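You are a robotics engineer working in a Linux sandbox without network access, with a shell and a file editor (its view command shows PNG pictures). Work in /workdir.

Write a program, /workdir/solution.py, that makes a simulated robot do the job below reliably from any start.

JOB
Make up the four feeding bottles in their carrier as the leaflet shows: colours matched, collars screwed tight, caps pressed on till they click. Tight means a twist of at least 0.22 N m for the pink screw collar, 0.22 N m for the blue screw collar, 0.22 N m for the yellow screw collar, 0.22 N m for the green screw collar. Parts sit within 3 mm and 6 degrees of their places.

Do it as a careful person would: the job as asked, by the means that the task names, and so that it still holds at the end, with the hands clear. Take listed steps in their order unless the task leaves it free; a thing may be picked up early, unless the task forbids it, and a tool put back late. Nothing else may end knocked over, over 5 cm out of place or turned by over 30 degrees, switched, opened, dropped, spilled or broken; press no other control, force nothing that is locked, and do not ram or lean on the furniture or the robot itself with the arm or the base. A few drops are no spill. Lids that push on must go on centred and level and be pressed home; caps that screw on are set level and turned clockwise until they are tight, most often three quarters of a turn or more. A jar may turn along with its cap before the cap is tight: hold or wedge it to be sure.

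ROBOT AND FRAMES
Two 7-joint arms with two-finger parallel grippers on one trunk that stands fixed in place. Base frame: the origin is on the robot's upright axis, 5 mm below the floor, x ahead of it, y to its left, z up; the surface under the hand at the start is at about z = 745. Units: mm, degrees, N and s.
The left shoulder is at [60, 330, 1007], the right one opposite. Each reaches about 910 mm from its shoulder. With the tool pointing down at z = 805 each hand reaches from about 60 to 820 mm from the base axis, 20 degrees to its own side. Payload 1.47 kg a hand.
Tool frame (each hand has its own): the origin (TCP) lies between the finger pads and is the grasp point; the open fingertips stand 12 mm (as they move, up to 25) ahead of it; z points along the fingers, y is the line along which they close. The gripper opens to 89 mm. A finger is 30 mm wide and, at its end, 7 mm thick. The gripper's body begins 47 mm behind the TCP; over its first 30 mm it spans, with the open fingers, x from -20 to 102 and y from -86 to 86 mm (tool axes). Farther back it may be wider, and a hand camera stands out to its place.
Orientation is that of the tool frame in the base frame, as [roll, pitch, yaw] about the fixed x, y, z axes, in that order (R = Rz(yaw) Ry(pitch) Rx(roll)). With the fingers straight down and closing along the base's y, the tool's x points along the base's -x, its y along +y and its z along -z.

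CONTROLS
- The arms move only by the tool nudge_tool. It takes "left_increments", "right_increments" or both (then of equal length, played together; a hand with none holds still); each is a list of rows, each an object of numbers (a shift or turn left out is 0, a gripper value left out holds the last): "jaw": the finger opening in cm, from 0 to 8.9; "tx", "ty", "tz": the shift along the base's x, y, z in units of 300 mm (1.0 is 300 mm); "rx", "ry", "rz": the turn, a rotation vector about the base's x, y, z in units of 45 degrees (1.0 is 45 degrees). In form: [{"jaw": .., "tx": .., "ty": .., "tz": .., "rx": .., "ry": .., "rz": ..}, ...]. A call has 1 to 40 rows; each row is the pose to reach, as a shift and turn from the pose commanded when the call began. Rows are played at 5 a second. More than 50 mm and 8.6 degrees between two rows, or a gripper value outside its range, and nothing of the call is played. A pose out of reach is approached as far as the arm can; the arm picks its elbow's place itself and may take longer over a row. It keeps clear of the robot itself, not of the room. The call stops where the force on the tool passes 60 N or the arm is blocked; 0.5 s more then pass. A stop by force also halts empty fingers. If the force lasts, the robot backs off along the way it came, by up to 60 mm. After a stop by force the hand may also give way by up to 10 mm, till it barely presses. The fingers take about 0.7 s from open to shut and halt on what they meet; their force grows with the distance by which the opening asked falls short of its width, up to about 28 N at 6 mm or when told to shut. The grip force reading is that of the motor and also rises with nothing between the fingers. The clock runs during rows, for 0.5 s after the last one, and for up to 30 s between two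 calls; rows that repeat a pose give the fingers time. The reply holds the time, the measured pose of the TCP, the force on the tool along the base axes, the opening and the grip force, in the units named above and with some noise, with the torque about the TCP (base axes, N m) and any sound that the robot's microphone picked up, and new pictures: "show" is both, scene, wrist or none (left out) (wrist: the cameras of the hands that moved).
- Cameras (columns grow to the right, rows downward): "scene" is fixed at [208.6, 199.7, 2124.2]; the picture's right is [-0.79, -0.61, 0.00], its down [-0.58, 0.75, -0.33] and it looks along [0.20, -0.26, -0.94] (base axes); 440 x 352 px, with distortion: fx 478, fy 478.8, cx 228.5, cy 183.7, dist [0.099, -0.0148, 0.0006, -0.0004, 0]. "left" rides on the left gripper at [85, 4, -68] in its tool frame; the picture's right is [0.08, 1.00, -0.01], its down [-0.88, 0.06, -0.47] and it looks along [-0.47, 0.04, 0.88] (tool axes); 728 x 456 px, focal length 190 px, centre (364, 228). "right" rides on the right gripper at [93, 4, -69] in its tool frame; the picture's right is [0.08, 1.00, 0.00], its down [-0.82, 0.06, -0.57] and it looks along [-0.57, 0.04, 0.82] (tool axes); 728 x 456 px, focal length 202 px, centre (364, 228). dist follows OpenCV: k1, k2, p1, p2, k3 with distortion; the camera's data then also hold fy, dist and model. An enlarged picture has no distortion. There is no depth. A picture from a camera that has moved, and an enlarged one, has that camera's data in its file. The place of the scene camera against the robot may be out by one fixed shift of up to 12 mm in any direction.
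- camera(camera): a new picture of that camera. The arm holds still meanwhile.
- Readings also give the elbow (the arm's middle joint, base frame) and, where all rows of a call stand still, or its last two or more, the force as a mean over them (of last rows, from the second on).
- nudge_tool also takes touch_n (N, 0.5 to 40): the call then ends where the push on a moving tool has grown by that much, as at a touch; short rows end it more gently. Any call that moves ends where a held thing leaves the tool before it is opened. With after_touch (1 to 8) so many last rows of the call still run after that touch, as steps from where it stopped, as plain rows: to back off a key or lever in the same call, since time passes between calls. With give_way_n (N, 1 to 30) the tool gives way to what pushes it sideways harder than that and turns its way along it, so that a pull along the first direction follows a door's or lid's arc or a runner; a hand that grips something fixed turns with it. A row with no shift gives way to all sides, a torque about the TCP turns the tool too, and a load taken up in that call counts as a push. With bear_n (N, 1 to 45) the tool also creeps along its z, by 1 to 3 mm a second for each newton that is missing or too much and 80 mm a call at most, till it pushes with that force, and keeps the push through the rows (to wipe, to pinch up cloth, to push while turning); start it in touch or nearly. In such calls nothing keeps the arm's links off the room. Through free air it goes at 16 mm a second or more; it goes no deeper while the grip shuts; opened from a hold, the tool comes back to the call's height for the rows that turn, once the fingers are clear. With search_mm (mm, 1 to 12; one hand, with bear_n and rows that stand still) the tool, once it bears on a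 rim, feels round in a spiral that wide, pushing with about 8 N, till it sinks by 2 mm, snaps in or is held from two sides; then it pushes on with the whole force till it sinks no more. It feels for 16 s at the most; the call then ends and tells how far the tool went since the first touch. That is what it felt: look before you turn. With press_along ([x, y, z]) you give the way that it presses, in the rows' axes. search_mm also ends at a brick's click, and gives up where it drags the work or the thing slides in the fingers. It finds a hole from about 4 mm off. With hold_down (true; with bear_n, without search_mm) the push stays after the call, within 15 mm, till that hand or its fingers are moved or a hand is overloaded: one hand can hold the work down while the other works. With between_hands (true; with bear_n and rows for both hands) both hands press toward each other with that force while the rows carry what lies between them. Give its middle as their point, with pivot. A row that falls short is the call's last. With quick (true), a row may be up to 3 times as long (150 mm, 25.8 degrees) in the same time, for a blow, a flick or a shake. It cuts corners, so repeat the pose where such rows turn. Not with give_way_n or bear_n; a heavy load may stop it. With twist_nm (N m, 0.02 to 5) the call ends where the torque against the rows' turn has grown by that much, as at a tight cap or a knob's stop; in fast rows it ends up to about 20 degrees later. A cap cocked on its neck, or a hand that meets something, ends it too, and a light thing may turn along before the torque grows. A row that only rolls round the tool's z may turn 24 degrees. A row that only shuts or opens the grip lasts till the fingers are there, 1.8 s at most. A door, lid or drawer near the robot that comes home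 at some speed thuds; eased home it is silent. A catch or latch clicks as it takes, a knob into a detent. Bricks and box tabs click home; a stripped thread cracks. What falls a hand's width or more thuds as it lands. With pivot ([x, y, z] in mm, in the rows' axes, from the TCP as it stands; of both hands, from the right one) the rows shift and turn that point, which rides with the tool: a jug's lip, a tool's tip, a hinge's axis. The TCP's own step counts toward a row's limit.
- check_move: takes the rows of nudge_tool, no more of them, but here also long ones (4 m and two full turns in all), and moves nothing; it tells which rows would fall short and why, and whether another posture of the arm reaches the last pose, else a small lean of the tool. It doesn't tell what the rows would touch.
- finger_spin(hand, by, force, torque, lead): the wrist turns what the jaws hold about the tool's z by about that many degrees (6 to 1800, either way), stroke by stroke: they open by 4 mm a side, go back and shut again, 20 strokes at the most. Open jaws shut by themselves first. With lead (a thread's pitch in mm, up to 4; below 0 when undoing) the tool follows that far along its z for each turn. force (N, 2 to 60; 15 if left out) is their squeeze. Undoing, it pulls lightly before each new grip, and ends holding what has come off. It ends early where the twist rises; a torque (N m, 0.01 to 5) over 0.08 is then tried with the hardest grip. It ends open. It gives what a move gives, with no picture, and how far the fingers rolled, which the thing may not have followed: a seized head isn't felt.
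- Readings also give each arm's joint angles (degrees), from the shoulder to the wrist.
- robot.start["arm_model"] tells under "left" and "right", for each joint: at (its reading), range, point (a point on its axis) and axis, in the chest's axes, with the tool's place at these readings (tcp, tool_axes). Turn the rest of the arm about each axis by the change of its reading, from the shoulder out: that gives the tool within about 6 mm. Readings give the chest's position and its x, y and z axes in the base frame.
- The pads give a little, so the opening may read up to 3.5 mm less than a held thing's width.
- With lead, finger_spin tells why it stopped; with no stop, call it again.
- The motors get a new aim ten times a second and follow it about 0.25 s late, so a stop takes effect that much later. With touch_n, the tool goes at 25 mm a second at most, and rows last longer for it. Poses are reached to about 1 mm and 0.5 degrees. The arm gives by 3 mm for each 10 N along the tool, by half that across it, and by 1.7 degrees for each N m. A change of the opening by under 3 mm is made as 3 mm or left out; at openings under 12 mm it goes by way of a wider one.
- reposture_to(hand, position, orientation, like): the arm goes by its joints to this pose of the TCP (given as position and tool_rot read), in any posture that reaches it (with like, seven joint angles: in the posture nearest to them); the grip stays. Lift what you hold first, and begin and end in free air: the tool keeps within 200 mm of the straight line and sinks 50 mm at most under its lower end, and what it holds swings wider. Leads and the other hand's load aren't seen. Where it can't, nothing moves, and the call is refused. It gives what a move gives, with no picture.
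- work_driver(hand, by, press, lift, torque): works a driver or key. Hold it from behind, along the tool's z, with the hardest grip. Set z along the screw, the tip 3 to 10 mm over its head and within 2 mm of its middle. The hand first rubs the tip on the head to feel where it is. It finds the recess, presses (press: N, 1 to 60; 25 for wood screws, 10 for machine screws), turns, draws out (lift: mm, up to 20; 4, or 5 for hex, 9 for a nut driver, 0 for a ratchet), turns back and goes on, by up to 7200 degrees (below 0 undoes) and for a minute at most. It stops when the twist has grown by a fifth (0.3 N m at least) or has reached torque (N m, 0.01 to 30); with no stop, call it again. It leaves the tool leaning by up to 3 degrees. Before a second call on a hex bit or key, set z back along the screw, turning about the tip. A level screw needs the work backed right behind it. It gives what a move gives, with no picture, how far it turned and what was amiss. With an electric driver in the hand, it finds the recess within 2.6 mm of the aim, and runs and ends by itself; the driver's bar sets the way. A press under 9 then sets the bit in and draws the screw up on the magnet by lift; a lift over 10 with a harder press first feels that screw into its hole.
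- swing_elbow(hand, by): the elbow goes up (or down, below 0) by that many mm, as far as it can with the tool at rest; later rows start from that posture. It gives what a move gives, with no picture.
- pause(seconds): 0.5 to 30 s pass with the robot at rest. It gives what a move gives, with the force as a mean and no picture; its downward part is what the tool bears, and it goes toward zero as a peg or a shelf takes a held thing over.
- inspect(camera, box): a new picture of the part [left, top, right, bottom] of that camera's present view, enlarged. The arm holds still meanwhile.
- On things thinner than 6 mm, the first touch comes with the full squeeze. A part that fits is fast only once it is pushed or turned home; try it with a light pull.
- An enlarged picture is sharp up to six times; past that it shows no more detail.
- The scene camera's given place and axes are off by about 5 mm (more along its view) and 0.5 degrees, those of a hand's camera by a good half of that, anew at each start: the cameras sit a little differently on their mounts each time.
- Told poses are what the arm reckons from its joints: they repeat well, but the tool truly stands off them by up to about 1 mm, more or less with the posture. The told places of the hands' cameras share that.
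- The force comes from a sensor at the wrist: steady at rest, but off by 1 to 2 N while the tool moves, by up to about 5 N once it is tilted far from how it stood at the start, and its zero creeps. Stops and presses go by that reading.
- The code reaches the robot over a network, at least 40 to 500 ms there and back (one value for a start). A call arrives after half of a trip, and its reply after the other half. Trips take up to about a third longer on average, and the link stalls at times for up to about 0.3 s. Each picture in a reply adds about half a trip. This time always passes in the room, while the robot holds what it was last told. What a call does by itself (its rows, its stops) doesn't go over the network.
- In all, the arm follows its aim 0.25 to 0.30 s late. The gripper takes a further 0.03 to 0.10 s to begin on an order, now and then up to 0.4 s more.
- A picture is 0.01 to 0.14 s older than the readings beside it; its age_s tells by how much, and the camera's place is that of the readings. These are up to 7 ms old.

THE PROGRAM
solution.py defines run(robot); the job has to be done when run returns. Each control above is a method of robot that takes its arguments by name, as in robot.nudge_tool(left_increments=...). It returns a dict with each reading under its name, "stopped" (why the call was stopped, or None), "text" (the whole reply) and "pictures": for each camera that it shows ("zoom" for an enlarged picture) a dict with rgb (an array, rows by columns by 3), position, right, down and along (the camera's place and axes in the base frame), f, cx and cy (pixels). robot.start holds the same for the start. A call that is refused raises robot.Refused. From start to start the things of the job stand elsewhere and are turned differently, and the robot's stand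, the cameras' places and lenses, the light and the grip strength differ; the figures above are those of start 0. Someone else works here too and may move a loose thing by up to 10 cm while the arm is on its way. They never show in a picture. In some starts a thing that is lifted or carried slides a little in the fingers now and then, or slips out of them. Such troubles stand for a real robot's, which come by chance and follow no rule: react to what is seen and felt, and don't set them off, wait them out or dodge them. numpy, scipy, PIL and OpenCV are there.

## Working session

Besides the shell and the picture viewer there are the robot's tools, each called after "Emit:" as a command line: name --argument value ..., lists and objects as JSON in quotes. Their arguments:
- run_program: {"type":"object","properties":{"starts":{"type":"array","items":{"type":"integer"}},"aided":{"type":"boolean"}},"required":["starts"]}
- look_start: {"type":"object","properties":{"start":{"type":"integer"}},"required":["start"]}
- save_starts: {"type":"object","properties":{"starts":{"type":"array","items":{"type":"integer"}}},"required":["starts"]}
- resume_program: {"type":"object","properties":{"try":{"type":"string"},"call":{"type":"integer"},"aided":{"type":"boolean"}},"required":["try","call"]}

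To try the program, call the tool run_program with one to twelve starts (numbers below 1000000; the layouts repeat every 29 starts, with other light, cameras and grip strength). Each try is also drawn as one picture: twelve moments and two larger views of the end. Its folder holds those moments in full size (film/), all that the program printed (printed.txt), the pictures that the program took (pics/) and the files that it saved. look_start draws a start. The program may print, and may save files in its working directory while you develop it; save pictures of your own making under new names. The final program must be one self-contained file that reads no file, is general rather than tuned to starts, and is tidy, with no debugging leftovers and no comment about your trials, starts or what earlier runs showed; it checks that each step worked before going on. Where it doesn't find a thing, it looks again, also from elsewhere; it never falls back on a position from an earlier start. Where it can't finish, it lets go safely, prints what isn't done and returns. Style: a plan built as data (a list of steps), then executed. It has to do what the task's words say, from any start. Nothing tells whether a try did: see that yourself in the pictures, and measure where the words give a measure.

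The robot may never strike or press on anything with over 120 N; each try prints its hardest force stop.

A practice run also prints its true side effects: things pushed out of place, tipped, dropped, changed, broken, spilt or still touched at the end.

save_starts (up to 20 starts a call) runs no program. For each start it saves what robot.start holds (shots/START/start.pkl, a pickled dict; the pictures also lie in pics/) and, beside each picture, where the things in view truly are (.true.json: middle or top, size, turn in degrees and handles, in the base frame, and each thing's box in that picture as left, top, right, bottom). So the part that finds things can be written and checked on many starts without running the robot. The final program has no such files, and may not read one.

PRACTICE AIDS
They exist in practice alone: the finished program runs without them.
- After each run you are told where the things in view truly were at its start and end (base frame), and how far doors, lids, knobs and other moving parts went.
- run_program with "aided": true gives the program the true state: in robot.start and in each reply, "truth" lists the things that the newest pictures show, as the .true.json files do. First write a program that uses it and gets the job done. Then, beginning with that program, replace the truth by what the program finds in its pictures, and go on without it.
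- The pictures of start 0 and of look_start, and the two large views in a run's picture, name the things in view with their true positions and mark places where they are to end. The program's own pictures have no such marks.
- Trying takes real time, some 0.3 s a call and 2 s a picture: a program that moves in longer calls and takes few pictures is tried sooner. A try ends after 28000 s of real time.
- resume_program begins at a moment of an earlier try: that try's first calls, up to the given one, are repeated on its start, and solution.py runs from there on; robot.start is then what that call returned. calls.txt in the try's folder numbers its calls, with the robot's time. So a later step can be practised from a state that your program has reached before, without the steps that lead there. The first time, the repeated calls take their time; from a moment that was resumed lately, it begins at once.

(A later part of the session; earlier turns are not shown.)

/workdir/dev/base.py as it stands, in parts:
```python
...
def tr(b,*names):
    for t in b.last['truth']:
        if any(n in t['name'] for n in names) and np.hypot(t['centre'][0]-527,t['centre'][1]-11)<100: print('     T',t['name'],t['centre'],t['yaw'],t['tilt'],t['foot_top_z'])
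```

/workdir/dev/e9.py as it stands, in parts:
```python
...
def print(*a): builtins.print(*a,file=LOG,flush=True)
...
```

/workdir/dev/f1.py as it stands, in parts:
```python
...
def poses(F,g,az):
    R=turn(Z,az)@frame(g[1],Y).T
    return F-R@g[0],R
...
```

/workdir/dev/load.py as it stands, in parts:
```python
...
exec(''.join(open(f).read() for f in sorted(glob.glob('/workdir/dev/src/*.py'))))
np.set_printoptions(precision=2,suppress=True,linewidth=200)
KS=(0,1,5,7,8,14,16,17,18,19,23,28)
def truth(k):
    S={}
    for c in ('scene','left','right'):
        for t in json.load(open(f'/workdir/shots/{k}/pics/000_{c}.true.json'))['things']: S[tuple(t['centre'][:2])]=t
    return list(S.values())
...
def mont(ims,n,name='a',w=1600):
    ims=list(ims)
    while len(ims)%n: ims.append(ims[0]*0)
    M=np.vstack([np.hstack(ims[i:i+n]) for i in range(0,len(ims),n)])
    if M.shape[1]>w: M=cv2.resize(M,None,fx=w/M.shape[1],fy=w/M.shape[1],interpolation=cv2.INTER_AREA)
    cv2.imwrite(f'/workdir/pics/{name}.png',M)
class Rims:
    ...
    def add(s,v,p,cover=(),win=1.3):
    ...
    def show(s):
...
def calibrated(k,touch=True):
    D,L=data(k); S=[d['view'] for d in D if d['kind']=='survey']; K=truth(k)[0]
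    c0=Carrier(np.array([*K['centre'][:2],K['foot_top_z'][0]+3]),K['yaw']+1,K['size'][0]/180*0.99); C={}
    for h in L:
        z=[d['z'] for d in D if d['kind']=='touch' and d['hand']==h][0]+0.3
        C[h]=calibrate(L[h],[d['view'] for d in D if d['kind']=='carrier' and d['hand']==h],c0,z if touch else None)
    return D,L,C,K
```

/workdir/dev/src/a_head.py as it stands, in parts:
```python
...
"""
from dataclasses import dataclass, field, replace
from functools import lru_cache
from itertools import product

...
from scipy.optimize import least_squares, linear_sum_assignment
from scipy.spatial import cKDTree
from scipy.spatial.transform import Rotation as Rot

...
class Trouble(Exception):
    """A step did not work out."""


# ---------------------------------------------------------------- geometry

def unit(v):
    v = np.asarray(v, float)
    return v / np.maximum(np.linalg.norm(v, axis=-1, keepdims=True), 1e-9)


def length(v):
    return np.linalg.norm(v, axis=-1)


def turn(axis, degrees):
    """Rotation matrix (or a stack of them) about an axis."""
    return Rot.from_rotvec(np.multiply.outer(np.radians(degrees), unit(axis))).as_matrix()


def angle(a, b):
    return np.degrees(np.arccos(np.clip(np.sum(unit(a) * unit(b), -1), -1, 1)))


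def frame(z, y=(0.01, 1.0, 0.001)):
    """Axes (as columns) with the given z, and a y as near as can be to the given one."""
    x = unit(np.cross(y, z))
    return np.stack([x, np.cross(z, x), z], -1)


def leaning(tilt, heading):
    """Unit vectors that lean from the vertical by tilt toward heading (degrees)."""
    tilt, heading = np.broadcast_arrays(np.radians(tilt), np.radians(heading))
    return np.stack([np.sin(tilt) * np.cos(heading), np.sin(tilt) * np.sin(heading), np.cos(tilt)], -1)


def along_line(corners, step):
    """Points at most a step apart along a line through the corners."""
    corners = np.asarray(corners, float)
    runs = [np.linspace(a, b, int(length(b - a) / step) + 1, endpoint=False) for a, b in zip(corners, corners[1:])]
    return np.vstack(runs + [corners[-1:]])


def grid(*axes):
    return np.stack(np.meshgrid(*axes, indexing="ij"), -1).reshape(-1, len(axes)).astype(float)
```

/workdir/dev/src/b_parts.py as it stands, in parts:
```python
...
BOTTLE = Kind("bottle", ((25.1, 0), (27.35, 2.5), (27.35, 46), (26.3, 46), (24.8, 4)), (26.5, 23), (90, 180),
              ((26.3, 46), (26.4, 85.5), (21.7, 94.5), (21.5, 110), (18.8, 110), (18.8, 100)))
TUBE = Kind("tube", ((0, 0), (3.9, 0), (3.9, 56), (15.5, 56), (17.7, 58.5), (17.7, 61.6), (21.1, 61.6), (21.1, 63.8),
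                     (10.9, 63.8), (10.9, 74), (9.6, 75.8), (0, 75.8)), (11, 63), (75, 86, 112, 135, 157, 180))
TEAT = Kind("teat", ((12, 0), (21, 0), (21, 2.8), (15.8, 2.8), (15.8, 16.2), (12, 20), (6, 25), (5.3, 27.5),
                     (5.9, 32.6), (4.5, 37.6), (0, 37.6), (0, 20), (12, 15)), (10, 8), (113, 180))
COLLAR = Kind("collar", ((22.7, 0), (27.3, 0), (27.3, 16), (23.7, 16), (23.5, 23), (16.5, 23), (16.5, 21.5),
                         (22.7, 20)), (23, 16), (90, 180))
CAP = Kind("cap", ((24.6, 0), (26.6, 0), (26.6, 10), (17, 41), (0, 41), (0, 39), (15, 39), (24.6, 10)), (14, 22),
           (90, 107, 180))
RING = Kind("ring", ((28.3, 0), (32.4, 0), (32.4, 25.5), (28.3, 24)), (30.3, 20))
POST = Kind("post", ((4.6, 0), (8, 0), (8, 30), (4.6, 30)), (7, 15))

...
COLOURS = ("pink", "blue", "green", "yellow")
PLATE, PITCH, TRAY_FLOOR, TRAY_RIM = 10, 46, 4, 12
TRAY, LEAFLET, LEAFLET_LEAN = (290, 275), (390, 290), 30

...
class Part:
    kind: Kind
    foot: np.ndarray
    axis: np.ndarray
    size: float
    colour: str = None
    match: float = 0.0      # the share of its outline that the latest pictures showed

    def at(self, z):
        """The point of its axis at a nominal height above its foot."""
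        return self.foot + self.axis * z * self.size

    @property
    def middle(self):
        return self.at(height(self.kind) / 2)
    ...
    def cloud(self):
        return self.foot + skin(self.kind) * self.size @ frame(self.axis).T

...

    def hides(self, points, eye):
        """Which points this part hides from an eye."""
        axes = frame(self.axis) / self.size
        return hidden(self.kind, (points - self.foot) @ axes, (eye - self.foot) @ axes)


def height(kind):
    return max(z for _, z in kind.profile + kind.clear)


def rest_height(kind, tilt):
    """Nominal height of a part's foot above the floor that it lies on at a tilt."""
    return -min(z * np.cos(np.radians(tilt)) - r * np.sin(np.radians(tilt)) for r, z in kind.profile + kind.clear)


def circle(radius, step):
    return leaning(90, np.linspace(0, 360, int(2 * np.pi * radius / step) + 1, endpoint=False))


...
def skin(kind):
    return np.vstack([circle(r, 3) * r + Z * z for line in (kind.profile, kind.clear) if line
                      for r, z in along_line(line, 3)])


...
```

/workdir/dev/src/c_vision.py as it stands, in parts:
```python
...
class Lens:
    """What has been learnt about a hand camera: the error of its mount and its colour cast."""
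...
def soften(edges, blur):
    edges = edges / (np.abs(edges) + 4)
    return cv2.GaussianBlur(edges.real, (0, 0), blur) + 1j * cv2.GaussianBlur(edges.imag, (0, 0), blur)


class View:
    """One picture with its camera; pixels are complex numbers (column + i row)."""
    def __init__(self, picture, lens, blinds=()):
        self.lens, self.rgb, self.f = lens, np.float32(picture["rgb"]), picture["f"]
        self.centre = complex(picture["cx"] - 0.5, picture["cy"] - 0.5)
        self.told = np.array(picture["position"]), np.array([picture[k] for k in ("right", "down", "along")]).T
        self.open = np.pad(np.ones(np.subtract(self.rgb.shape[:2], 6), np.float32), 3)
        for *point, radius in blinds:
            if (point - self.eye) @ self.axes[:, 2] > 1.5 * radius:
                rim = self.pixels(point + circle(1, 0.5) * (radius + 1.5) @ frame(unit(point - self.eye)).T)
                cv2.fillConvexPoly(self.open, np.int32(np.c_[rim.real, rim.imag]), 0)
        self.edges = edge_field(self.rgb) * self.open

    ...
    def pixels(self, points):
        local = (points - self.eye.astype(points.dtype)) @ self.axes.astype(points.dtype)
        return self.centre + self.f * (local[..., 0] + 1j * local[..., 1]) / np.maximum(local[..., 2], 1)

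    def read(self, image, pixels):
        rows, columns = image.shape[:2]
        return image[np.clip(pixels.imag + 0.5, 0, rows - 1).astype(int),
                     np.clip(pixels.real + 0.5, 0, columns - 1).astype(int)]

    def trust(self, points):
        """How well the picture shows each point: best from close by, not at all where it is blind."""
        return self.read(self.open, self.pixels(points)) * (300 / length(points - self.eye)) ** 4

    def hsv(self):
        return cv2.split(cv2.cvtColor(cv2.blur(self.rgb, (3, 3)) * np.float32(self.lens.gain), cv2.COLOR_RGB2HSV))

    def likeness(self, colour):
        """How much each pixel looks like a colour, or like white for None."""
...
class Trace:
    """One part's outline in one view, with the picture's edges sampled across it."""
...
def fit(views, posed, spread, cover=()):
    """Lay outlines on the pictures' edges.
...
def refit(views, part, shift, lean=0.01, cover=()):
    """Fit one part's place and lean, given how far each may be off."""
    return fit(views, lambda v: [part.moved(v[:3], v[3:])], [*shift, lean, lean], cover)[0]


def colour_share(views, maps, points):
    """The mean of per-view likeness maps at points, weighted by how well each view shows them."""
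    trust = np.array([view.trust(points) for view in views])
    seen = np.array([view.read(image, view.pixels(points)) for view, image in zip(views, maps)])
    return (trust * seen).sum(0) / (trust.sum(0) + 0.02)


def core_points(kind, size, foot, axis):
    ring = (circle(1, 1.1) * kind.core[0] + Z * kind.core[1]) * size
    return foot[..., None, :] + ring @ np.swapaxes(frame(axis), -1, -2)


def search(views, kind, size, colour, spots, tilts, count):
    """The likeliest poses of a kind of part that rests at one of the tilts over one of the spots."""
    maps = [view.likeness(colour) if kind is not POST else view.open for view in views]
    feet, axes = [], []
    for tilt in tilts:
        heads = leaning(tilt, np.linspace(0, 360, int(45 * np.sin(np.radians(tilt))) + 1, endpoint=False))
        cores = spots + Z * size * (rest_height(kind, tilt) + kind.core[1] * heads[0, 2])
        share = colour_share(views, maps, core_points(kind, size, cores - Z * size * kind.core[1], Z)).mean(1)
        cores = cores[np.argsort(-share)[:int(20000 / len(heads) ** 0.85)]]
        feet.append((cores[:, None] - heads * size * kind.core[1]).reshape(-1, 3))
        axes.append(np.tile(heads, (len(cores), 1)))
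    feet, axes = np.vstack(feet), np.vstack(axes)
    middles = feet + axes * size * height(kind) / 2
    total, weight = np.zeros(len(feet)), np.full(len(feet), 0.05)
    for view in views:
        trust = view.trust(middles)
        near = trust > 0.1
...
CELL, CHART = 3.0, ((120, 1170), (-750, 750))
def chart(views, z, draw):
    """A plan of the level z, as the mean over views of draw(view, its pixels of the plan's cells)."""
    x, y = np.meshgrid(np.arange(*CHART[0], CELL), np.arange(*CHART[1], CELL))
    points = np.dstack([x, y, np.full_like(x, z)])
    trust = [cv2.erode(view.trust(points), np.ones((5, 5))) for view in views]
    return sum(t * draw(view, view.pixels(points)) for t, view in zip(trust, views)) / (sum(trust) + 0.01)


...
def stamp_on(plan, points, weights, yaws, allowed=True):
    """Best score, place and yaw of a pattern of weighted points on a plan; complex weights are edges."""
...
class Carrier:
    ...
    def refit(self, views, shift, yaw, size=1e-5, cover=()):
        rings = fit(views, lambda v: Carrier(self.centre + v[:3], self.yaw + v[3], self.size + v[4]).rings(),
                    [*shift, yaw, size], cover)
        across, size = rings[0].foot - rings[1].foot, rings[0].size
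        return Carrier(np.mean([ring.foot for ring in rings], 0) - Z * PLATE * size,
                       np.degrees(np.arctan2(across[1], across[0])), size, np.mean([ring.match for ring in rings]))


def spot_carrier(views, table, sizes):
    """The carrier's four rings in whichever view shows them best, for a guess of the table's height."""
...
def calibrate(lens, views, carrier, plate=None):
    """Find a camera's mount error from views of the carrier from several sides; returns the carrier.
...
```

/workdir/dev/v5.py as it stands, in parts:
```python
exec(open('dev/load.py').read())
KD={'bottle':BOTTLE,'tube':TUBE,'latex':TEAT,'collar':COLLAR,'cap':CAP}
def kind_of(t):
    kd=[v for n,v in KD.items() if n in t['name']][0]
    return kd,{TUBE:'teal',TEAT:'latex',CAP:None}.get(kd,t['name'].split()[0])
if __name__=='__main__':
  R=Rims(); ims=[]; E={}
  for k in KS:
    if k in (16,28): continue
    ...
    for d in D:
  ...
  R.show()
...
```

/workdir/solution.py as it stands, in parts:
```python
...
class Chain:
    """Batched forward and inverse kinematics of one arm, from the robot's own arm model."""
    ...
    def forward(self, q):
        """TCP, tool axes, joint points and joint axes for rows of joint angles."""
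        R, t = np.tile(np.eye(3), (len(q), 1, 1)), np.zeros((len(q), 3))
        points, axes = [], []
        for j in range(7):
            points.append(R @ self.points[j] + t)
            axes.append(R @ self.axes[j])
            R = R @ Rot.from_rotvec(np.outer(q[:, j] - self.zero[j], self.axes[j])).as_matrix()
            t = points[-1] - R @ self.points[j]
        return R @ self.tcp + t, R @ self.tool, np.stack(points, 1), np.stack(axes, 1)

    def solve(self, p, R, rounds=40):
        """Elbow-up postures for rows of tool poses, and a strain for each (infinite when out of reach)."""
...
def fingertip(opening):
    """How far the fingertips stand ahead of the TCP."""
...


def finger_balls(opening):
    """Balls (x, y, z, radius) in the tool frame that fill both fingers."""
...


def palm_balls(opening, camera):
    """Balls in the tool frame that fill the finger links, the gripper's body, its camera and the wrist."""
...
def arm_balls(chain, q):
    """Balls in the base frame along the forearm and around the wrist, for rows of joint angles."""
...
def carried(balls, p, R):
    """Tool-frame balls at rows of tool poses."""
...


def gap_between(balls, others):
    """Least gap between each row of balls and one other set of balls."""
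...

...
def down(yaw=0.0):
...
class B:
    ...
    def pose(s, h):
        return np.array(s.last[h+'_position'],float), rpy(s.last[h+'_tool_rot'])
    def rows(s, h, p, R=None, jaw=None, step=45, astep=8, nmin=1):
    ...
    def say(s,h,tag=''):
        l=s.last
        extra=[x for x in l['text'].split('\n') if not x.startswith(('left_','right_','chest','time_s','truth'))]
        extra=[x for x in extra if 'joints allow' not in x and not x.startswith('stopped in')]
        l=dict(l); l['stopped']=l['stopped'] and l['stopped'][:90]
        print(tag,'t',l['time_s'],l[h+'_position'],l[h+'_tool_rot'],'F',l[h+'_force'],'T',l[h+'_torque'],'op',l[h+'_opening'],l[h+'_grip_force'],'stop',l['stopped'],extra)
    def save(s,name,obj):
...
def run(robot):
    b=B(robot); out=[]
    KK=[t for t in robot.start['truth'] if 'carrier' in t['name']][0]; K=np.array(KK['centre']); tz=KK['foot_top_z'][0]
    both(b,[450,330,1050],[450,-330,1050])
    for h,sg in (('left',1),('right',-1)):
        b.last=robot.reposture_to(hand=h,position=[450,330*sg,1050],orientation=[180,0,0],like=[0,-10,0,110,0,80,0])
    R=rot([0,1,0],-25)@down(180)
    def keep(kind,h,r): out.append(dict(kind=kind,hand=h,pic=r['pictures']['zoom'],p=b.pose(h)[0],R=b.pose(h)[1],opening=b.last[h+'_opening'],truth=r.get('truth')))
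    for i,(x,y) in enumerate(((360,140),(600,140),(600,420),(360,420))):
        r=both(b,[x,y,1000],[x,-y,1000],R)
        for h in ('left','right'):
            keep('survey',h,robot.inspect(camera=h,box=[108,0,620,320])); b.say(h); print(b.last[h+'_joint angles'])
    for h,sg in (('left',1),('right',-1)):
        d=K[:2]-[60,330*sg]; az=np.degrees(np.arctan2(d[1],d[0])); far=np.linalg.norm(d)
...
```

View /workdir/pics/a.png

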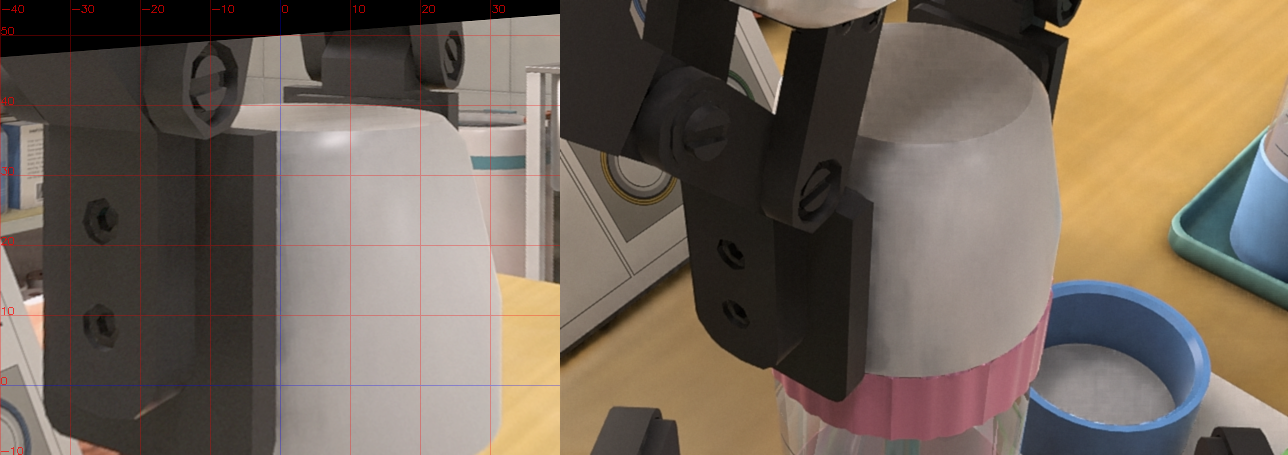

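```bash
cd /workdir && python3 - <<'EOF'
s=open('dev/src/b_parts.py').read()
s=s.replace('(10.9, 74), (9.6, 75.8), (0, 75.8)','(10.9, 73.5), (9.1, 75.8), (0, 75.8)')
s=s.replace('(23.7, 16), (23.5, 23), (16.5, 23), (16.5, 21.5),\n                         (22.7, 20))','(23.7, 16), (23.7, 21.3), (22.4, 23.1),\n                         (16.5, 23.1), (16.6, 22.4), (22.7, 20))')
s=s.replace('((24.6, 0), (26.6, 0), (26.6, 10), (17, 41), (0, 41), (0, 39), (15, 39), (24.6, 10)), (14, 22),\n           (90, 107, 180))','((24.6, 0), (26.6, 0), (26.6, 17), (20.5, 37), (17.5, 41), (0, 41), (0, 39), (17, 39), (24.6, 17)),\n           (14, 22), (90, 107, 180))')
s=s.replace('(12, 0), (21, 0), (21, 2.8), (15.8, 2.8)','(12, 0), (20.6, 0), (21.1, 3), (15.8, 3)')
open('dev/src/b_parts.py','w').write(s)
EOF
cat > dev/src/e_scene.py <<'EOF'

# ---------------------------------------------------------------- the work place

SET = ([(BOTTLE, colour, 1) for colour in COLOURS] + [(COLLAR, colour, 1) for colour in COLOURS]
       + [(TUBE, "teal", 4), (TEAT, "latex", 4), (CAP, None, 4)])


def rectangle(sides, step):
    return along_line(np.array([(1, 1), (-1, 1), (-1, -1), (1, -1), (1, 1)]) * sides / 2, step)


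def overlap(a, b):
    """Whether two sightings claim the same room."""
    apart = length(a.middle - b.middle)
    if TUBE in (a.kind, b.kind) and apart < 70:
        heads = length(a.at(a.kind.core[1]) - b.at(b.kind.core[1]))
        return heads < (15 if POST in (a.kind, b.kind) else 25) or (apart < 22 and POST not in (a.kind, b.kind))
    return apart < 28 or length(a.at(a.kind.core[1]) - b.at(b.kind.core[1])) < 28


class Scene:
    """Everything known about the table top."""

    def __init__(self, carrier):
        self.carrier, self.table, self.size = carrier, carrier.centre[2], carrier.size
        self.trays, self.leaflet, self.posts, self.loose = [], None, [], []
        self.pockets, self.stacks = {}, {colour: [] for colour in COLOURS}

    def ring(self, colour):
        return replace(self.carrier.rings()[self.pockets[colour]], colour=colour)

    def on_tray(self, points, margin=0):
        inside = np.zeros(np.shape(points)[:-1], bool)
        for place, yaw in self.trays:
            local = (points[..., :2] - place) @ turn(Z, yaw)[:2, :2]
            inside |= (np.abs(local) < np.array(TRAY) * self.size / 2 + margin).all(-1)
        return inside

    def floor(self, points):
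        return self.table + TRAY_FLOOR * self.size * self.on_tray(points)

    def find_fixtures(self, views):
        """Find the trays and the leaflet, which the hands must keep clear of."""
        edges = chart(views, self.table + TRAY_RIM * self.size, draw_edges)
        rim = rectangle((np.array(TRAY) - 2) * self.size, CELL)
        across = -unit(np.diff(rim, axis=0)).dot([1, 1j]) ** 2
        x, y = np.meshgrid(np.arange(*CHART[0], CELL), np.arange(*CHART[1], CELL))
        self.trays = [stamp_on(edges, rim[1:], across, np.arange(-50, 50, 1.25), side * (y - self.carrier.centre[1]) > 80)[1:]
                      for side in (1, -1)]

        def draw_paper(view, pixels):
            saturation = view.read(view.hsv()[1], pixels)
            return np.clip((0.2 - saturation) / 0.05, -1, 1)

        half = LEAFLET[0] * self.size / 2
        sheet = grid(np.arange(3, 20, CELL), np.arange(-half, half, CELL))
        bare = [sheet * [-1, 1]] + [grid(np.arange(3, 30, CELL), side * np.arange(half + 6, half + 90, CELL)) for side in (1, -1)]
        for patch in bare[1:]:
            patch[:, 1] += np.sign(patch[:, 1]) * patch[:, 0] * 0.6
        points = np.vstack([sheet, *bare])
        weights = np.where(np.arange(len(points)) < len(sheet), 1.5, -1.0)
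        self.leaflet = stamp_on(chart(views, self.table, draw_paper), points, weights, np.arange(-45, 45, 1.0),
                                ~self.on_tray(np.dstack([x, y]), 10))[1:]

    def name_pockets(self, views):
        rings = np.array([core_points(RING, self.size, ring.foot, Z) for ring in self.carrier.rings()])
        shares = [colour_share(views, [view.likeness(colour) for view in views], rings).mean(1) for colour in COLOURS]
        self.pockets = dict(zip(COLOURS, linear_sum_assignment(shares, maximize=True)[1]))

    def sightings(self, views, kind, colour, count, around=None, radius=150):
        """Checked and fitted sightings of a kind of part, best first."""
        spots = grid(np.arange(200, 1000, 2.5), np.arange(-700, 700, 2.5), [0])
        if around is not None:
            spots = spots[length(spots[:, :2] - around[:2]) < radius]
        if kind is POST:
            spots = spots[self.on_tray(spots, -15)]
        spots[:, 2] = self.floor(spots)
        spots = spots[sum(view.trust(spots) for view in views) > 0.15]
        found = []
        for tilts in ((0,), kind.tilts)[:1 + bool(kind.tilts)]:
            for guess in search(views, kind, self.size, colour, spots, tilts, 2 * count + 2):
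                near = sorted(views, key=lambda view: -view.trust(guess.middle))[:3]
                part = refit(near, guess, (2, 2, 2 if guess.tilt else 0.5), 5 if guess.tilt or kind is TUBE else 0.01)
                found.append(replace(part, match=np.sqrt(part.match * max(guess.match, 0))))
            if sum(part.match > 0.55 for part in found) >= count:
                break
        return sorted(found, key=lambda part: -part.match)

EOF
cat > dev/v7.py <<'EOF'
exec(open('dev/v5.py').read().split("if __name")[0])
ims=[]
for k in map(int,sys.argv[1:]):
    D,L,C,K=calibrated(k); c=C['left']; S=[d['view'] for d in D if d['kind']=='survey']; T=truth(k)[1:]
    for h in L:
        v=[d['view'] for d in D if d['kind']=='carrier' and d['hand']==h][1]
        w=np.median(v.read(v.rgb,v.pixels(c.centre+Z*10+circle(15,3)*15)),0); L[h].gain=w.mean()/w
    sc=Scene(c); t0=time.time(); sc.find_fixtures(S); sc.name_pockets(S); print(k,sc.pockets,round(time.time()-t0,1))
    allp=[]
    for kd,col,n in SET+[(POST,None,4)]:
        t0=time.time(); F=sc.sightings(S,kd,col,n); G=[]
        for p in F:
            if not any(overlap(p,q) for q in G): G.append(p)
        def lab(p):
            d=[(length(p.middle-t['centre']),t) for t in T if kind_of(t)==(kd,col)]
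            if not d: return '%.2f'%p.match
            e,t=min(d,key=lambda x:x[0]); return '%.2f(%.1f%s)'%(p.match,e,' t%d/%d'%(p.tilt,t['tilt']) if p.tilt>3 or t['tilt']>3 else '') if e<15 else '%.2f'%p.match
        print('   ',kd.name,col,*[lab(p) for p in G[:n]],'|',*[lab(p) for p in G[n:n+1]],'%.0fs'%(time.time()-t0)); allp+=G[:n]
    im=np.uint8(np.dstack([chart(S,sc.table+8,lambda v,u:v.read(v.rgb[...,i],u)) for i in (2,1,0)])); im=cv2.resize(im,None,fx=2,fy=2)
    def dots(P,col):
        for x,y in P[:,:2]: cv2.circle(im,(int((x-CHART[0][0])/CELL*2+1),int((y-CHART[1][0])/CELL*2+1)),1,col,-1)
    for pl,yaw in sc.trays: dots(pl+rectangle(np.array(TRAY)*sc.size,15)@turn(Z,yaw)[:2,:2].T,(0,0,255))
    dots(sc.leaflet[0]+grid([0],np.linspace(-.5,.5,20)*LEAFLET[0]*sc.size)@turn(Z,sc.leaflet[1])[:2,:2].T,(0,0,255)); dots(np.array([p.foot for p in allp]),(255,0,0))
    ims.append(im.transpose(1,0,2)[::-1,::-1][80:-80,50:-50])
mont(ims,2)
EOF
python3 dev/v7.py 5 7 14 23
```

```text
5 {'pink': np.int64(1), 'blue': np.int64(0), 'green': np.int64(3), 'yellow': np.int64(2)} 3.1
    bottle pink 0.46(1.0) | 0.21 4s
    bottle blue 0.47(0.7) | 0.26 4s
    bottle green 0.40(1.0) | 0.21 4s
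    bottle yellow 0.20 | 0.16 4s
    collar pink 0.61(1.3) | 0.25 2s
    collar blue 0.69(0.8) | 0.30 1s
    collar green 0.63 | 0.23 1s
    collar yellow 0.76 | 0.12 1s
    tube teal 0.64(0.6 t73/75) 0.62(1.5) 0.61(0.6) 0.52(1.5 t135/135) | 0.27 11s
    teat latex 0.70(0.8) 0.67(1.5) 0.62(0.9) 0.60(1.0) | 0.24 2s
    cap None 0.57 0.57 0.56(1.9) 0.51 | 0.35 6s
    post None 0.59 0.55 0.34 0.34 | 0.32 1s
7 {'pink': np.int64(1), 'blue': np.int64(0), 'green': np.int64(3), 'yellow': np.int64(2)} 3.2
    bottle pink 0.45(2.2) | 0.23 4s
    bottle blue 0.51(1.1) | 0.26 4s
    bottle green 0.44(2.7) | 0.22 4s
    bottle yellow 0.49(0.6) | 0.32 4s
    collar pink 0.59(2.1) | 0.27 1s
    collar blue 0.74(0.7) | 0.27 1s
    collar green 0.57 | 0.25 1s
    collar yellow 0.71 | 0.27 1s
    tube teal 0.58(2.9 t3/0) 0.57(0.7) 0.53(1.7 t75/74) 0.48(1.7 t81/82) | 0.20 10s
    teat latex 0.66(1.0) 0.66(2.2) 0.65(0.7) 0.62(1.6) | 0.11 1s
    cap None 0.52 0.52 0.46 0.46(2.6) | 0.36 6s
    post None 0.59 0.52 0.39 0.35 | 0.33 1s
14 {'pink': np.int64(1), 'blue': np.int64(0), 'green': np.int64(3), 'yellow': np.int64(2)} 3.1
    bottle pink 0.45(0.8) | 0.31 4s
    bottle blue 0.47(0.8) | 0.31 4s
    bottle green 0.42(0.6) | 0.27 4s
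    bottle yellow 0.56(0.6) | 0.29 1s
    collar pink 0.60(0.3) | 0.20 1s
    collar blue 0.67(1.0) | 0.27 1s
    collar green 0.59 | 0.27 2s
    collar yellow 0.70 | 0.28 1s
    tube teal 0.71(0.8 t179/180) 0.64(0.3) 0.62(2.1 t3/0) 0.39(0.4 t74/75) | 0.27 9s
    teat latex 0.72(1.1) 0.70(0.7) 0.69(1.0) 0.65(1.2) | 0.14 2s
    cap None 0.58 0.51(1.8) 0.50 0.49 | 0.38 6s
    post None 0.60 0.51 0.43 0.28 | 0.25 1s
23 {'pink': np.int64(1), 'blue': np.int64(0), 'green': np.int64(3), 'yellow': np.int64(2)} 3.3
    bottle pink 0.41(2.4) | 0.29 4s
    bottle blue 0.43(1.2) | 0.28 4s
    bottle green 0.45(1.7) | 0.27 4s
    bottle yellow 0.46(1.2) | 0.30 4s
    collar pink 0.65(1.0) | 0.26 1s
    collar blue 0.75(1.6) | 0.27 1s
    collar green 0.63 | 0.23 1s
    collar yellow 0.73 | 0.30 1s
    tube teal 0.71(1.4) 0.70(1.1) 0.64(1.7) 0.62(2.9 t4/0) | 0.26 2s
    teat latex 0.73(0.7) 0.72(1.3) 0.71(0.8) 0.70(1.2) | 0.23 2s
    cap None 0.56 0.55 0.53(2.5) 0.53 | 0.36 6s
    post None 0.41 0.32 0.27 0.27 | 0.25 1s
```

View /workdir/pics/a.png

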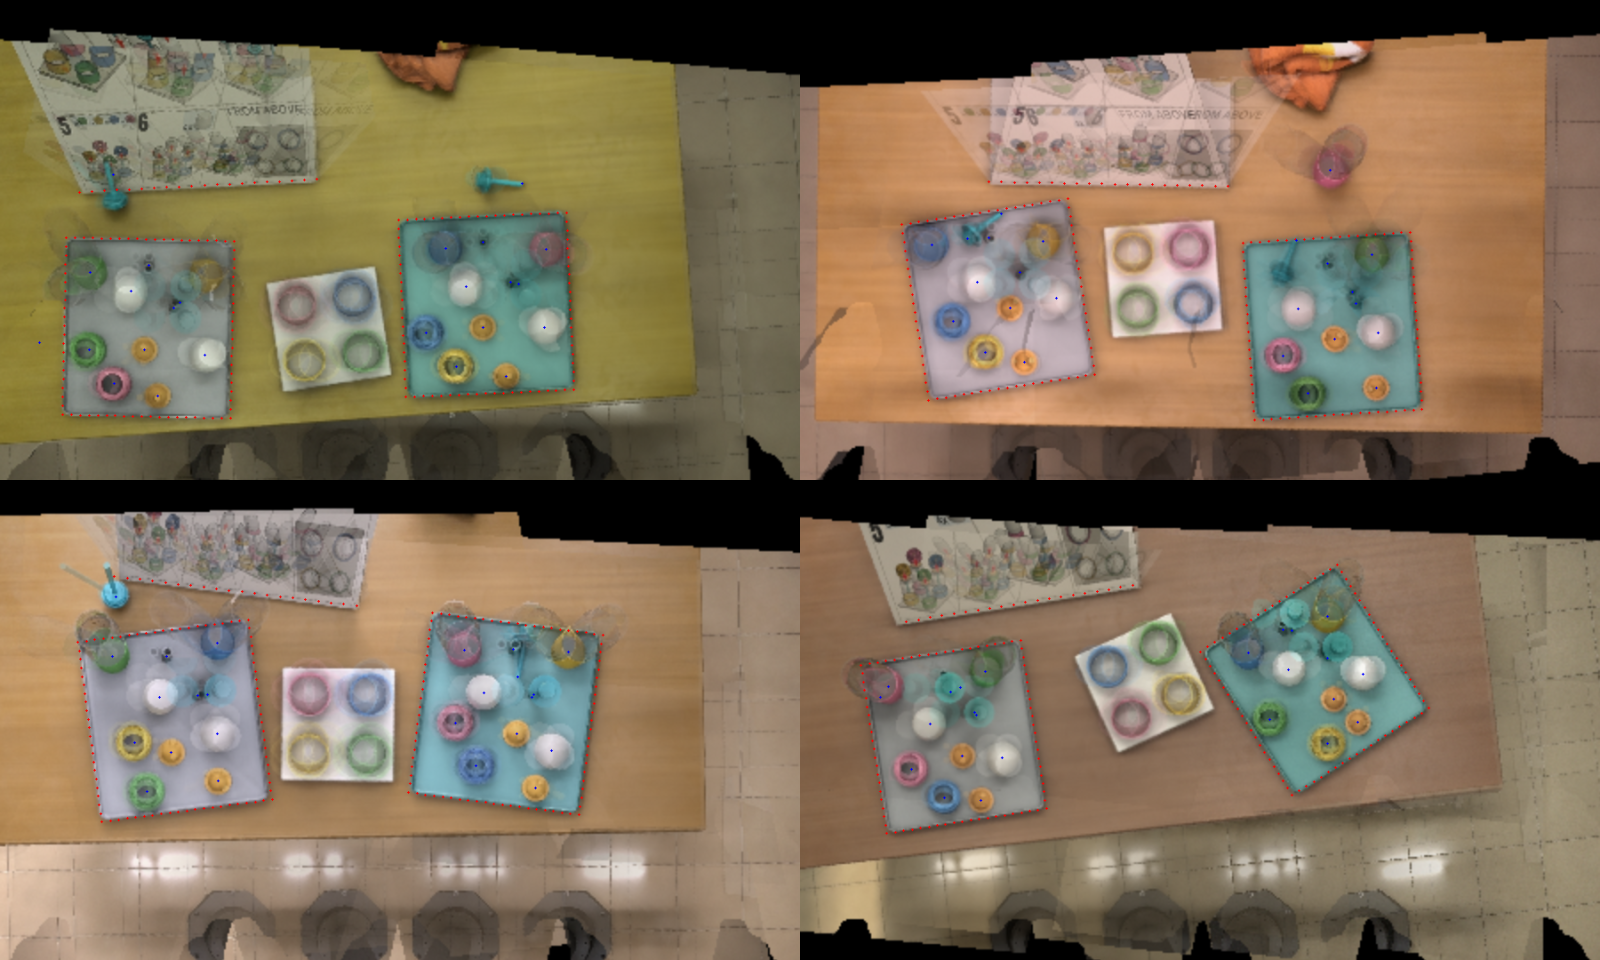

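```bash
cd /workdir && python3 - <<'EOF'
s=open('dev/src/c_vision.py').read()
s=s.replace('''    feet, axes = [], []
    for tilt in tilts:''','''    busy = [cv2.blur(np.abs(soften(view.edges, 1.5)) ** 2, (int(view.f / 6),) * 2) for view in views]
    feet, axes = [], []
    for tilt in tilts:''')
s=s.replace('''        cores = cores[np.argsort(-share)[:int(20000 / len(heads) ** 0.85)]]''','''        share *= np.tanh(colour_share(views, busy, cores) / 0.035) ** 2
        cores = cores[np.argsort(-share)[:int(40000 / len(heads) ** 0.9)]]''')
open('dev/src/c_vision.py','w').write(s)
EOF
cat >> dev/load.py <<'EOF'
def scene_of(k):
    D,L,C,K=calibrated(k); c=C['left']; S=[d['view'] for d in D if d['kind']=='survey']
    for h in L:
        v=[d['view'] for d in D if d['kind']=='carrier' and d['hand']==h][1]
        w=np.median(v.read(v.rgb,v.pixels(c.centre+Z*10+circle(15,3)*15)),0); L[h].gain=w.mean()/w
    sc=Scene(c); sc.find_fixtures(S); sc.name_pockets(S)
    return D,S,sc
EOF
cat > dev/v8.py <<'EOF'
exec(open('dev/load.py').read())
R=Rims()
from scipy.optimize import minimize
for k in (0,1,5,7,8,14,17,18,19,23):
    D,S,sc=scene_of(k); out=[]; s=sc.size
    Zs=[d['view'] for d in D if d['kind']=='part']
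    for kd in (POST,CAP):
      for p in sc.sightings(S,kd,None,4)[:4]:
        if p.match<0.42: continue
        if kd is POST:
            i=int(p.foot[1]<sc.carrier.centre[1]); pl,yaw=sc.trays[i]; out.append((i,*np.round((p.foot[:2]-pl)@turn(Z,yaw)[:2,:2]/s).tolist()))
        for v in Zs:
            if v.trust(p.middle)>0:
                q=refit([v],p,(2,2,.3)); 
                if q.match>0.35: R.add(v,q,win=2)
    E=[soften(v.edges,0.8) for v in S]
    def wire(P):
        t=0;w=0
        for v,e in zip(S,E):
            u=v.pixels(P); run=np.diff(u); tr=v.trust(P[1:])**.3; t-=(tr*(v.read(e,u[1:])*np.conj(run)/run).real).sum(); w+=tr.sum()
        return t/w
    def cem(f,x,sd):
        x=np.array(x,float); sd=np.array(sd,float); rg=np.random.default_rng(0)
        for i in range(7):
            T=x+rg.normal(size=(120,len(x)))*sd; b=T[np.argsort([-f(t) for t in T])[:12]]; x=b.mean(0); sd=b.std(0)*1.1
        return x
    def leaf(v):
        up=leaning(v[3],0)*120; P=along_line([Y*v[4]/2*s+up,Y*v[4]/2*s,-Y*v[4]/2*s,-Y*v[4]/2*s+up],4)
        return wire(np.r_[sc.leaflet[0]+v[:2],sc.table+1]+P@turn(Z,sc.leaflet[1]+v[2]).T)
    def tray(v):
        P=rectangle(v[3:]*s,5); return wire(np.r_[sc.trays[1][0]+v[:2],sc.table+12*s]+np.c_[P,0*P[:,0]]@turn(Z,sc.trays[1][1]+v[2]).T)
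    print(k,round(s,3),sorted(out),'leaf',cem(leaf,[0,0,0,30,390],[3,6,1,10,10]),'tray',cem(tray,[0,0,0,290,275],[2,2,.6,5,5]))
R.show()
EOF
python3 dev/v8.py
```

```text
0 1.067 [(1, 103.0, 2.0)] leaf [ -1.01  -1.01  -0.54  28.33 376.66] tray [  0.57   0.94   0.3  287.93 269.92]
1 1.06 [(1, 104.0, -0.0)] leaf [ -0.15   0.33  -0.37  25.96 387.58] tray [  0.93  -0.69  -0.31 288.29 269.11]
5 1.032 [(0, 102.0, 1.0), (1, 103.0, 1.0)] leaf [ -1.58  -1.22  -0.42  28.01 383.46] tray [ -0.04  -0.76   0.66 287.7  269.32]
7 1.033 [(0, 102.0, 0.0), (1, 102.0, 2.0)] leaf [ -1.82  -1.42   0.34  28.11 387.54] tray [  0.56   0.61   0.3  287.24 268.23]
8 1.035 [(0, 33.0, -41.0), (0, 101.0, 1.0), (1, 102.0, 2.0)] leaf [  0.55   4.94  -0.12  28.66 382.17] tray [  0.07   1.54  -0.07 285.96 267.58]
14 1.055 [(0, 35.0, -41.0), (0, 104.0, 1.0), (1, 103.0, 2.0)] leaf [ -0.65   0.81  -0.3   33.64 376.42] tray [  0.61   1.28   0.42 287.78 269.53]
17 1.023 [(0, 101.0, -1.0)] leaf [ -1.17  -1.52   0.64  27.22 393.02] tray [  0.58  -0.82   0.22 287.98 268.09]
18 0.939 [(0, 102.0, -0.0), (1, 102.0, -1.0)] leaf [ -0.77   3.26   0.32  28.09 405.48] tray [  0.69  -0.35   0.07 290.58 270.45]
19 0.969 [(0, 33.0, -43.0), (0, 101.0, -1.0), (1, 36.0, -41.0), (1, 104.0, 2.0)] leaf [ -0.81   4.65   0.02  26.07 387.9 ] tray [  0.91   0.91   0.7  289.18 270.31]
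23 0.991 [] leaf [ -1.08   4.12   0.04  30.36 416.89] tray [ -1.38  -1.4    0.62 287.76 269.24]
cap rim 26.6 0.0 n 1048 seen 0.73 dr,dz [0.12 0.07] mad 0.11
cap flank 27.0 0.0 n 112 seen 0.97 dr,dz [0.17 0.  ] mad 0.13
cap flank 27.0 6.0 n 221 seen 0.98 dr,dz [ 0.15 -0.  ] mad 0.14
cap flank 27.0 12.0 n 213 seen 0.96 dr,dz [0.13 0.  ] mad 0.13
cap rim 26.6 17.0 n 469 seen 0.98 dr,dz [ 0.01 -0.1 ] mad 0.15
cap flank 27.0 18.0 n 157 seen 0.96 dr,dz [0.16 0.3 ] mad 0.20
cap flank 24.0 24.0 n 254 seen 0.96 dr,dz [0.59 0.18] mad 0.34
cap flank 21.0 30.0 n 97 seen 0.98 dr,dz [1.14 0.35] mad 0.25
cap flank 24.0 30.0 n 98 seen 0.96 dr,dz [0.98 0.3 ] mad 0.26
cap flank 21.0 36.0 n 105 seen 0.99 dr,dz [1.28 0.23] mad 0.27
cap rim 20.5 37.0 n 375 seen 1.00 dr,dz [0.76 0.15] mad 0.61
cap rim 17.5 41.0 n 1327 seen 0.68 dr,dz [ 1.27 -0.18] mad 0.26
post rim 4.6 0.0 n 30 seen 0.93 dr,dz [-0.01 -0.37] mad 0.11
post rim 8.0 0.0 n 213 seen 0.78 dr,dz [-0.05  0.14] mad 0.07
post flank 9.0 0.0 n 68 seen 0.82 dr,dz [-0.03  0.  ] mad 0.03
post flank 9.0 6.0 n 136 seen 0.84 dr,dz [-0.05  0.  ] mad 0.10
post flank 9.0 12.0 n 136 seen 0.88 dr,dz [-0.09 -0.  ] mad 0.09
post flank 9.0 18.0 n 139 seen 0.86 dr,dz [-0.09 -0.  ] mad 0.09
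post flank 9.0 24.0 n 132 seen 0.89 dr,dz [-0.09 -0.  ] mad 0.09
post rim 4.6 30.0 n 272 seen 0.92 dr,dz [-0.25 -0.83] mad 0.06
post flank 6.0 30.0 n 32 seen 0.94 dr,dz [-0.28 -0.  ] mad 0.03
post rim 8.0 30.0 n 456 seen 0.90 dr,dz [0.03 0.06] mad 0.05
post flank 9.0 30.0 n 64 seen 0.89 dr,dz [-0.08  0.  ] mad 0.08
```

```bash
cd /workdir && python3 - <<'EOF'
s=open('dev/src/b_parts.py').read()
s=s.replace('(26.6, 0), (26.6, 17), (20.5, 37), (17.5, 41), (0, 41), (0, 39), (17, 39), (24.6, 17)','(26.75, 0), (26.75, 17), (21.8, 37), (18.8, 41), (0, 41), (0, 39), (18, 39), (24.6, 17)')
s=s.replace('((4.6, 0), (8, 0), (8, 30), (4.6, 30))','((4.4, 0), (8, 0), (8, 30), (4.4, 30))')
s=s.replace('TRAY, LEAFLET, LEAFLET_LEAN = (290, 275), (390, 290), 30','''CARRIER, TRAY, POSTS = (180, 180), (288, 269), ((102, 0), (34, -42))
LEAFLET, LEAFLET_LEAN = (400, 290), 27
SEATS = {BOTTLE: 0, TUBE: 48.2, TEAT: 112, COLLAR: 104, CAP: 115}      # feet above the bottle's foot
TIGHT_SEAT, LEAD = 99, 4.0                                             # of the collar and its thread''')
s=s.replace('''    def hides(self''','''    def carried(self, p, R):
        """A copy turned by R and then shifted by p."""
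        return replace(self, foot=p + R @ self.foot, axis=R @ self.axis)

    def hides(self''')
open('dev/src/b_parts.py','w').write(s)
s=open('dev/src/c_vision.py').read()
s=s.replace("view.likeness(colour) if kind is not POST else view.open for","view.likeness(colour) for")
s=s.replace('''def search(views''','''def shows(views, part):
    """Whether a fitted part is really there, going by its outline and its colour."""
    points = core_points(part.kind, part.size, part.foot, part.axis)
    seen = points[sum(view.trust(points) for view in views) > 0]
    share = colour_share(views, [view.likeness(part.colour) for view in views], seen).sum() / max(len(seen), 1)
    log("shows", part.kind.name, part.colour, part.foot, "tilt %.1f match %.2f colour %.2f" % (part.tilt, part.match, share))  #dev
    keep(views, part)  #dev
    return part.match > 0.36 and share > (0.05 if part.kind is BOTTLE else 0.25)


def search(views''')
open('dev/src/c_vision.py','w').write(s)
EOF
cat > dev/src/e_scene.py <<'EOF'

# ---------------------------------------------------------------- the work place

def own_colour(kind, pocket):
    """The colour of the part of a kind that belongs in a pocket."""
    return {TUBE: "teal", TEAT: "latex", CAP: None}.get(kind, pocket)


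def rectangle(sides, step):
    return along_line(np.array([(1, 1, 0), (-1, 1, 0), (-1, -1, 0), (1, -1, 0), (1, 1, 0)]) * [*sides, 0] / 2, step)


def within(points, centre, yaw, sides):
    return (np.abs((points[..., :2] - centre[:2]) @ turn(Z, yaw)[:2, :2]) < np.divide(sides, 2)).all(-1)


def overlap(a, b):
    """Whether two sightings claim the same room."""
    room = 22 if TUBE in (a.kind, b.kind) else 30
    return min(length(a.middle - b.middle), length(a.at(a.kind.core[1]) - b.at(b.kind.core[1]))) < room


class Scene:
    """Everything known about the table top."""

    def __init__(self, carrier):
        self.carrier, self.table, self.size = carrier, carrier.centre[2], carrier.size
        self.trays, self.leaflet, self.loose, self.pockets = [], None, [], {}
        self.stacks = {colour: [] for colour in COLOURS}

    def ring(self, colour):
        return replace(self.carrier.rings()[self.pockets[colour]], colour=colour)

    def seat(self, kind, colour):
        """A part as it is to sit in the pocket of a colour."""
        base = self.ring(colour).foot
        if self.stacks[colour]:
            base[:2] = self.stacks[colour][0].foot[:2]
        return Part(kind, base + Z * SEATS[kind] * self.size, Z, self.size, own_colour(kind, colour))

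    def stacked(self, but=None):
        return [part for colour, stack in self.stacks.items() if colour != but for part in stack]

    def move_carrier(self, carrier):
        carrier = replace(carrier, yaw=(carrier.yaw - self.carrier.yaw + 45) % 90 - 45 + self.carrier.yaw,
                          centre=np.r_[carrier.centre[:2], self.table], size=self.size)
        shifts = [new.foot - old.foot for new, old in zip(carrier.rings(), self.carrier.rings())]
        self.stacks = {colour: [part.moved(shifts[self.pockets[colour]]) for part in stack]
                       for colour, stack in self.stacks.items()}
        self.carrier = carrier

    def on_tray(self, points, margin=0):
        return np.any([within(points, *tray, np.multiply(TRAY, self.size) + 2 * margin) for tray in self.trays], 0)

    def floor(self, points):
        on_plate = within(points, self.carrier.centre, self.carrier.yaw, np.multiply(CARRIER, self.size))
        return self.table + self.size * np.maximum(TRAY_FLOOR * self.on_tray(points), PLATE * on_plate)

    def fixtures(self):
        """Points on the trays' rims and posts and on the leaflet."""
        rim = rectangle(TRAY, 3) + Z * TRAY_RIM
        tray = np.vstack([rim, *(skin(POST) + [*post, TRAY_FLOOR] for post in POSTS)]) * self.size
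        sheet = grid(np.arange(-LEAFLET[0] / 2 - 8, LEAFLET[0] / 2 + 9, 4), np.arange(0, LEAFLET[1], 4))
        pieces = [(tray, pose) for pose in self.trays] + [(sheet @ [Y, leaning(LEAFLET_LEAN, 0)], self.leaflet)]
        return np.vstack([centre + points @ turn(Z, yaw).T for points, (centre, yaw) in pieces])

    def obstacles(self, but=()):
        parts = [part for part in self.loose + self.stacked() + self.carrier.rings()
                 if not any(part.kind is own.kind and overlap(part, own) for own in but)]
        return cKDTree(np.vstack([self.fixtures(), *(part.cloud() for part in parts)]), compact_nodes=False,
                       balanced_tree=False)

    def find_fixtures(self, views):
        """Find the trays by their rims, and the leaflet's foot as a pale strip behind the coloured table."""
        def draw_paper(view, pixels):
            return np.clip((0.2 - view.read(view.hsv()[1], pixels)) / 0.05, -1, 1)

        cells = np.dstack(np.meshgrid(np.arange(*CHART[0], CELL), np.arange(*CHART[1], CELL)))
        edges = chart(views, self.table + TRAY_RIM * self.size, draw_edges)
        rim = rectangle(TRAY, CELL)[:, :2] * self.size
        found = [stamp_on(edges, rim[1:], -unit(np.diff(rim, axis=0)).dot([1, 1j]) ** 2, np.arange(-50, 50, 1.0),
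                          side * (cells[..., 1] - self.carrier.centre[1]) > 60) for side in (1, -1)]
        strip = grid(np.arange(3, 20, CELL), np.arange(-LEAFLET[0] / 2, LEAFLET[0] / 2, CELL))
        beside = grid(np.arange(3, 30, CELL), LEAFLET[0] / 2 + np.arange(6, 90, CELL)) @ [[1, 0.6], [0, 1]]
        points = np.vstack([strip, strip * [-1, 1], beside, beside * [1, -1]])
        self.trays = [(np.r_[place, self.table], yaw) for _, place, yaw in found]
        _, place, yaw = stamp_on(chart(views, self.table, draw_paper), points,
                                 np.where(np.arange(len(points)) < len(strip), 1.5, -1.0), np.arange(-45, 45, 1.0),
                                 ~self.on_tray(cells, 10))
        self.leaflet = np.r_[place, self.table], yaw

    def name_pockets(self, views):
        rings = np.array([core_points(RING, self.size, ring.foot, Z) for ring in self.carrier.rings()])
        shares = [colour_share(views, [view.likeness(colour) for view in views], rings).mean(1) for colour in COLOURS]
        self.pockets = dict(zip(COLOURS, linear_sum_assignment(shares, maximize=True)[1]))

    def sightings(self, views, kind, colour, count):
        """Fitted sightings of a kind of part; lying poses are tried unless enough stand plainly upright."""
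        spots = grid(np.arange(200, 1020, 2.5), np.arange(-720, 720, 2.5), [0])
        spots[:, 2] = self.floor(spots)
        spots = spots[sum(view.trust(spots) for view in views) > 0.15]
        found = []
        for tilts in ((0,), kind.tilts):
            for guess in search(views, kind, self.size, colour, spots, tilts, 2 * count + 3):
                near = sorted(views, key=lambda view: -view.trust(guess.middle))[:3]
                part = refit(near, guess, (2, 2, 2 if guess.tilt else 0.5), 5 if guess.tilt or kind is TUBE else 0.01)
                found.append(replace(part, match=np.sqrt(part.match * max(guess.match, 0))))
            if sum(part.match > (0.4 if kind is BOTTLE else 0.48) for part in found) >= count:
                break
        return found

    def take_stock(self, views, kinds):
        """Find the parts of these kinds that are not yet in the carrier."""
        wanted = Counter((kind, own_colour(kind, colour)) for kind in kinds for colour, stack in self.stacks.items()
                         if kind not in [part.kind for part in stack])
        found = [part for (kind, colour), count in wanted.items() for part in self.sightings(views, kind, colour, count)]
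        self.loose = []
        for part in sorted(found, key=lambda part: -part.match):
            if part.match > 0.25 and wanted[part.kind, part.colour] and not any(
                    overlap(part, other) for other in self.loose + self.stacked()):
                wanted[part.kind, part.colour] -= 1
                self.loose.append(part)
        for part in self.loose:  #dev
            log("stock", part.kind.name, part.colour, part.middle, "tilt %.0f match %.2f" % (part.tilt, part.match))  #dev
        log("missing", [(k[0].name, k[1], n) for k, n in wanted.items() if n])  #dev

EOF
sed -i 's/^from dataclasses/from collections import Counter\nfrom copy import copy\nfrom dataclasses/; s/import product/import permutations, product/; s/import Rotation as Rot/import Rotation as Rot, Slerp/; s/import cKDTree/import Delaunay, cKDTree/' dev/src/a_head.py
cat > dev/src/f_hand.py <<'EOF'

# ---------------------------------------------------------------- gripping and moving

# Bands that the fingers may take: (z that the fingertips reach, z of the band's other end, radius, cost).
BANDS = {BOTTLE: ((64, 85, 26.4, 0), (26, 4, 27.35, 1)),
         TUBE: ((64.8, 73.5, 10.9, 0), (44, 20, 3.9, 0.5), (24, 4, 3.9, 0.8), (68, 56, 21.1, 1.5)),
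         TEAT: ((5, 16, 15.8, 0), (8, -3, 21, 1)),
         COLLAR: ((3.5, 16, 27.3, 0), (13, 0, 27.3, 1)),
         CAP: ((4.5, 17, 26.75, 0), (14, 0, 26.75, 1)),
         RING: ((8, 25, 32.4, 0),)}
HOLDING_BANDS = ((56, 85, 26.4, 0), (44, 85, 26.4, 0))
SQUEEZE = {TEAT: 2.0, CAP: 3.0}     # how far the jaws may close on parts that a hard grip would put out of round
TILTS = (0, 12, -12, 22, -22, 32, -32, 45, -45, 58, -58, 70, -70, 82, -82)
SPINS = np.arange(0, 360, 10)
SPARE = 11                          # how much wider than a part the jaws open


@dataclass(eq=False)
class Grip:
    part: Part              # in the tool frame
    width: float
    cost: float = 0.0

    def pose(self, part, y):
        """The tool pose that has this grip on a part and closes as nearly as it can along y."""
        R = frame(np.broadcast_to(part.axis, np.shape(y)), y) @ frame(self.part.axis, Y).T
        return part.foot - R @ self.part.foot, R


def grips(part, bands=None, tilts=TILTS):
    """Grips on a part; a tilted finger reaches just as deep with its corner as a straight one."""
    found = []
    for (tip, end, radius, cost), tilt in product(bands or BANDS[part.kind], tilts):
        side, slope, width = np.copysign(1, tilt), np.tan(np.radians(abs(tilt))) + 1e-9, 2 * radius * part.size
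        inset = np.clip(0.17 * abs(end - tip) * (1 / slope - slope), -11, 15)
        reached = [-15 * side, 0, fingertip(width)] + inset * side * leaning(90 - tilt, 0)
        axis = np.sign(end - tip) * leaning(180 - tilt, 0)
        found.append(Grip(replace(part, foot=reached - axis * tip * part.size, axis=axis), width, cost + abs(tilt) / 60))
    return found


def pokes(part, z):
    """Grips that set the nearly shut fingertips on a part's axis at the height z."""
    return grips(part, ((z, z + 0.01, 7, 0),), TILTS[:7])


@dataclass(eq=False)
class Stance:
    """A hand's pose and posture for one grip."""
    hand: "Hand"
    grip: Grip
    p: np.ndarray
    R: np.ndarray
    q: np.ndarray
    spin: int
    cost: float

    def balls(self):
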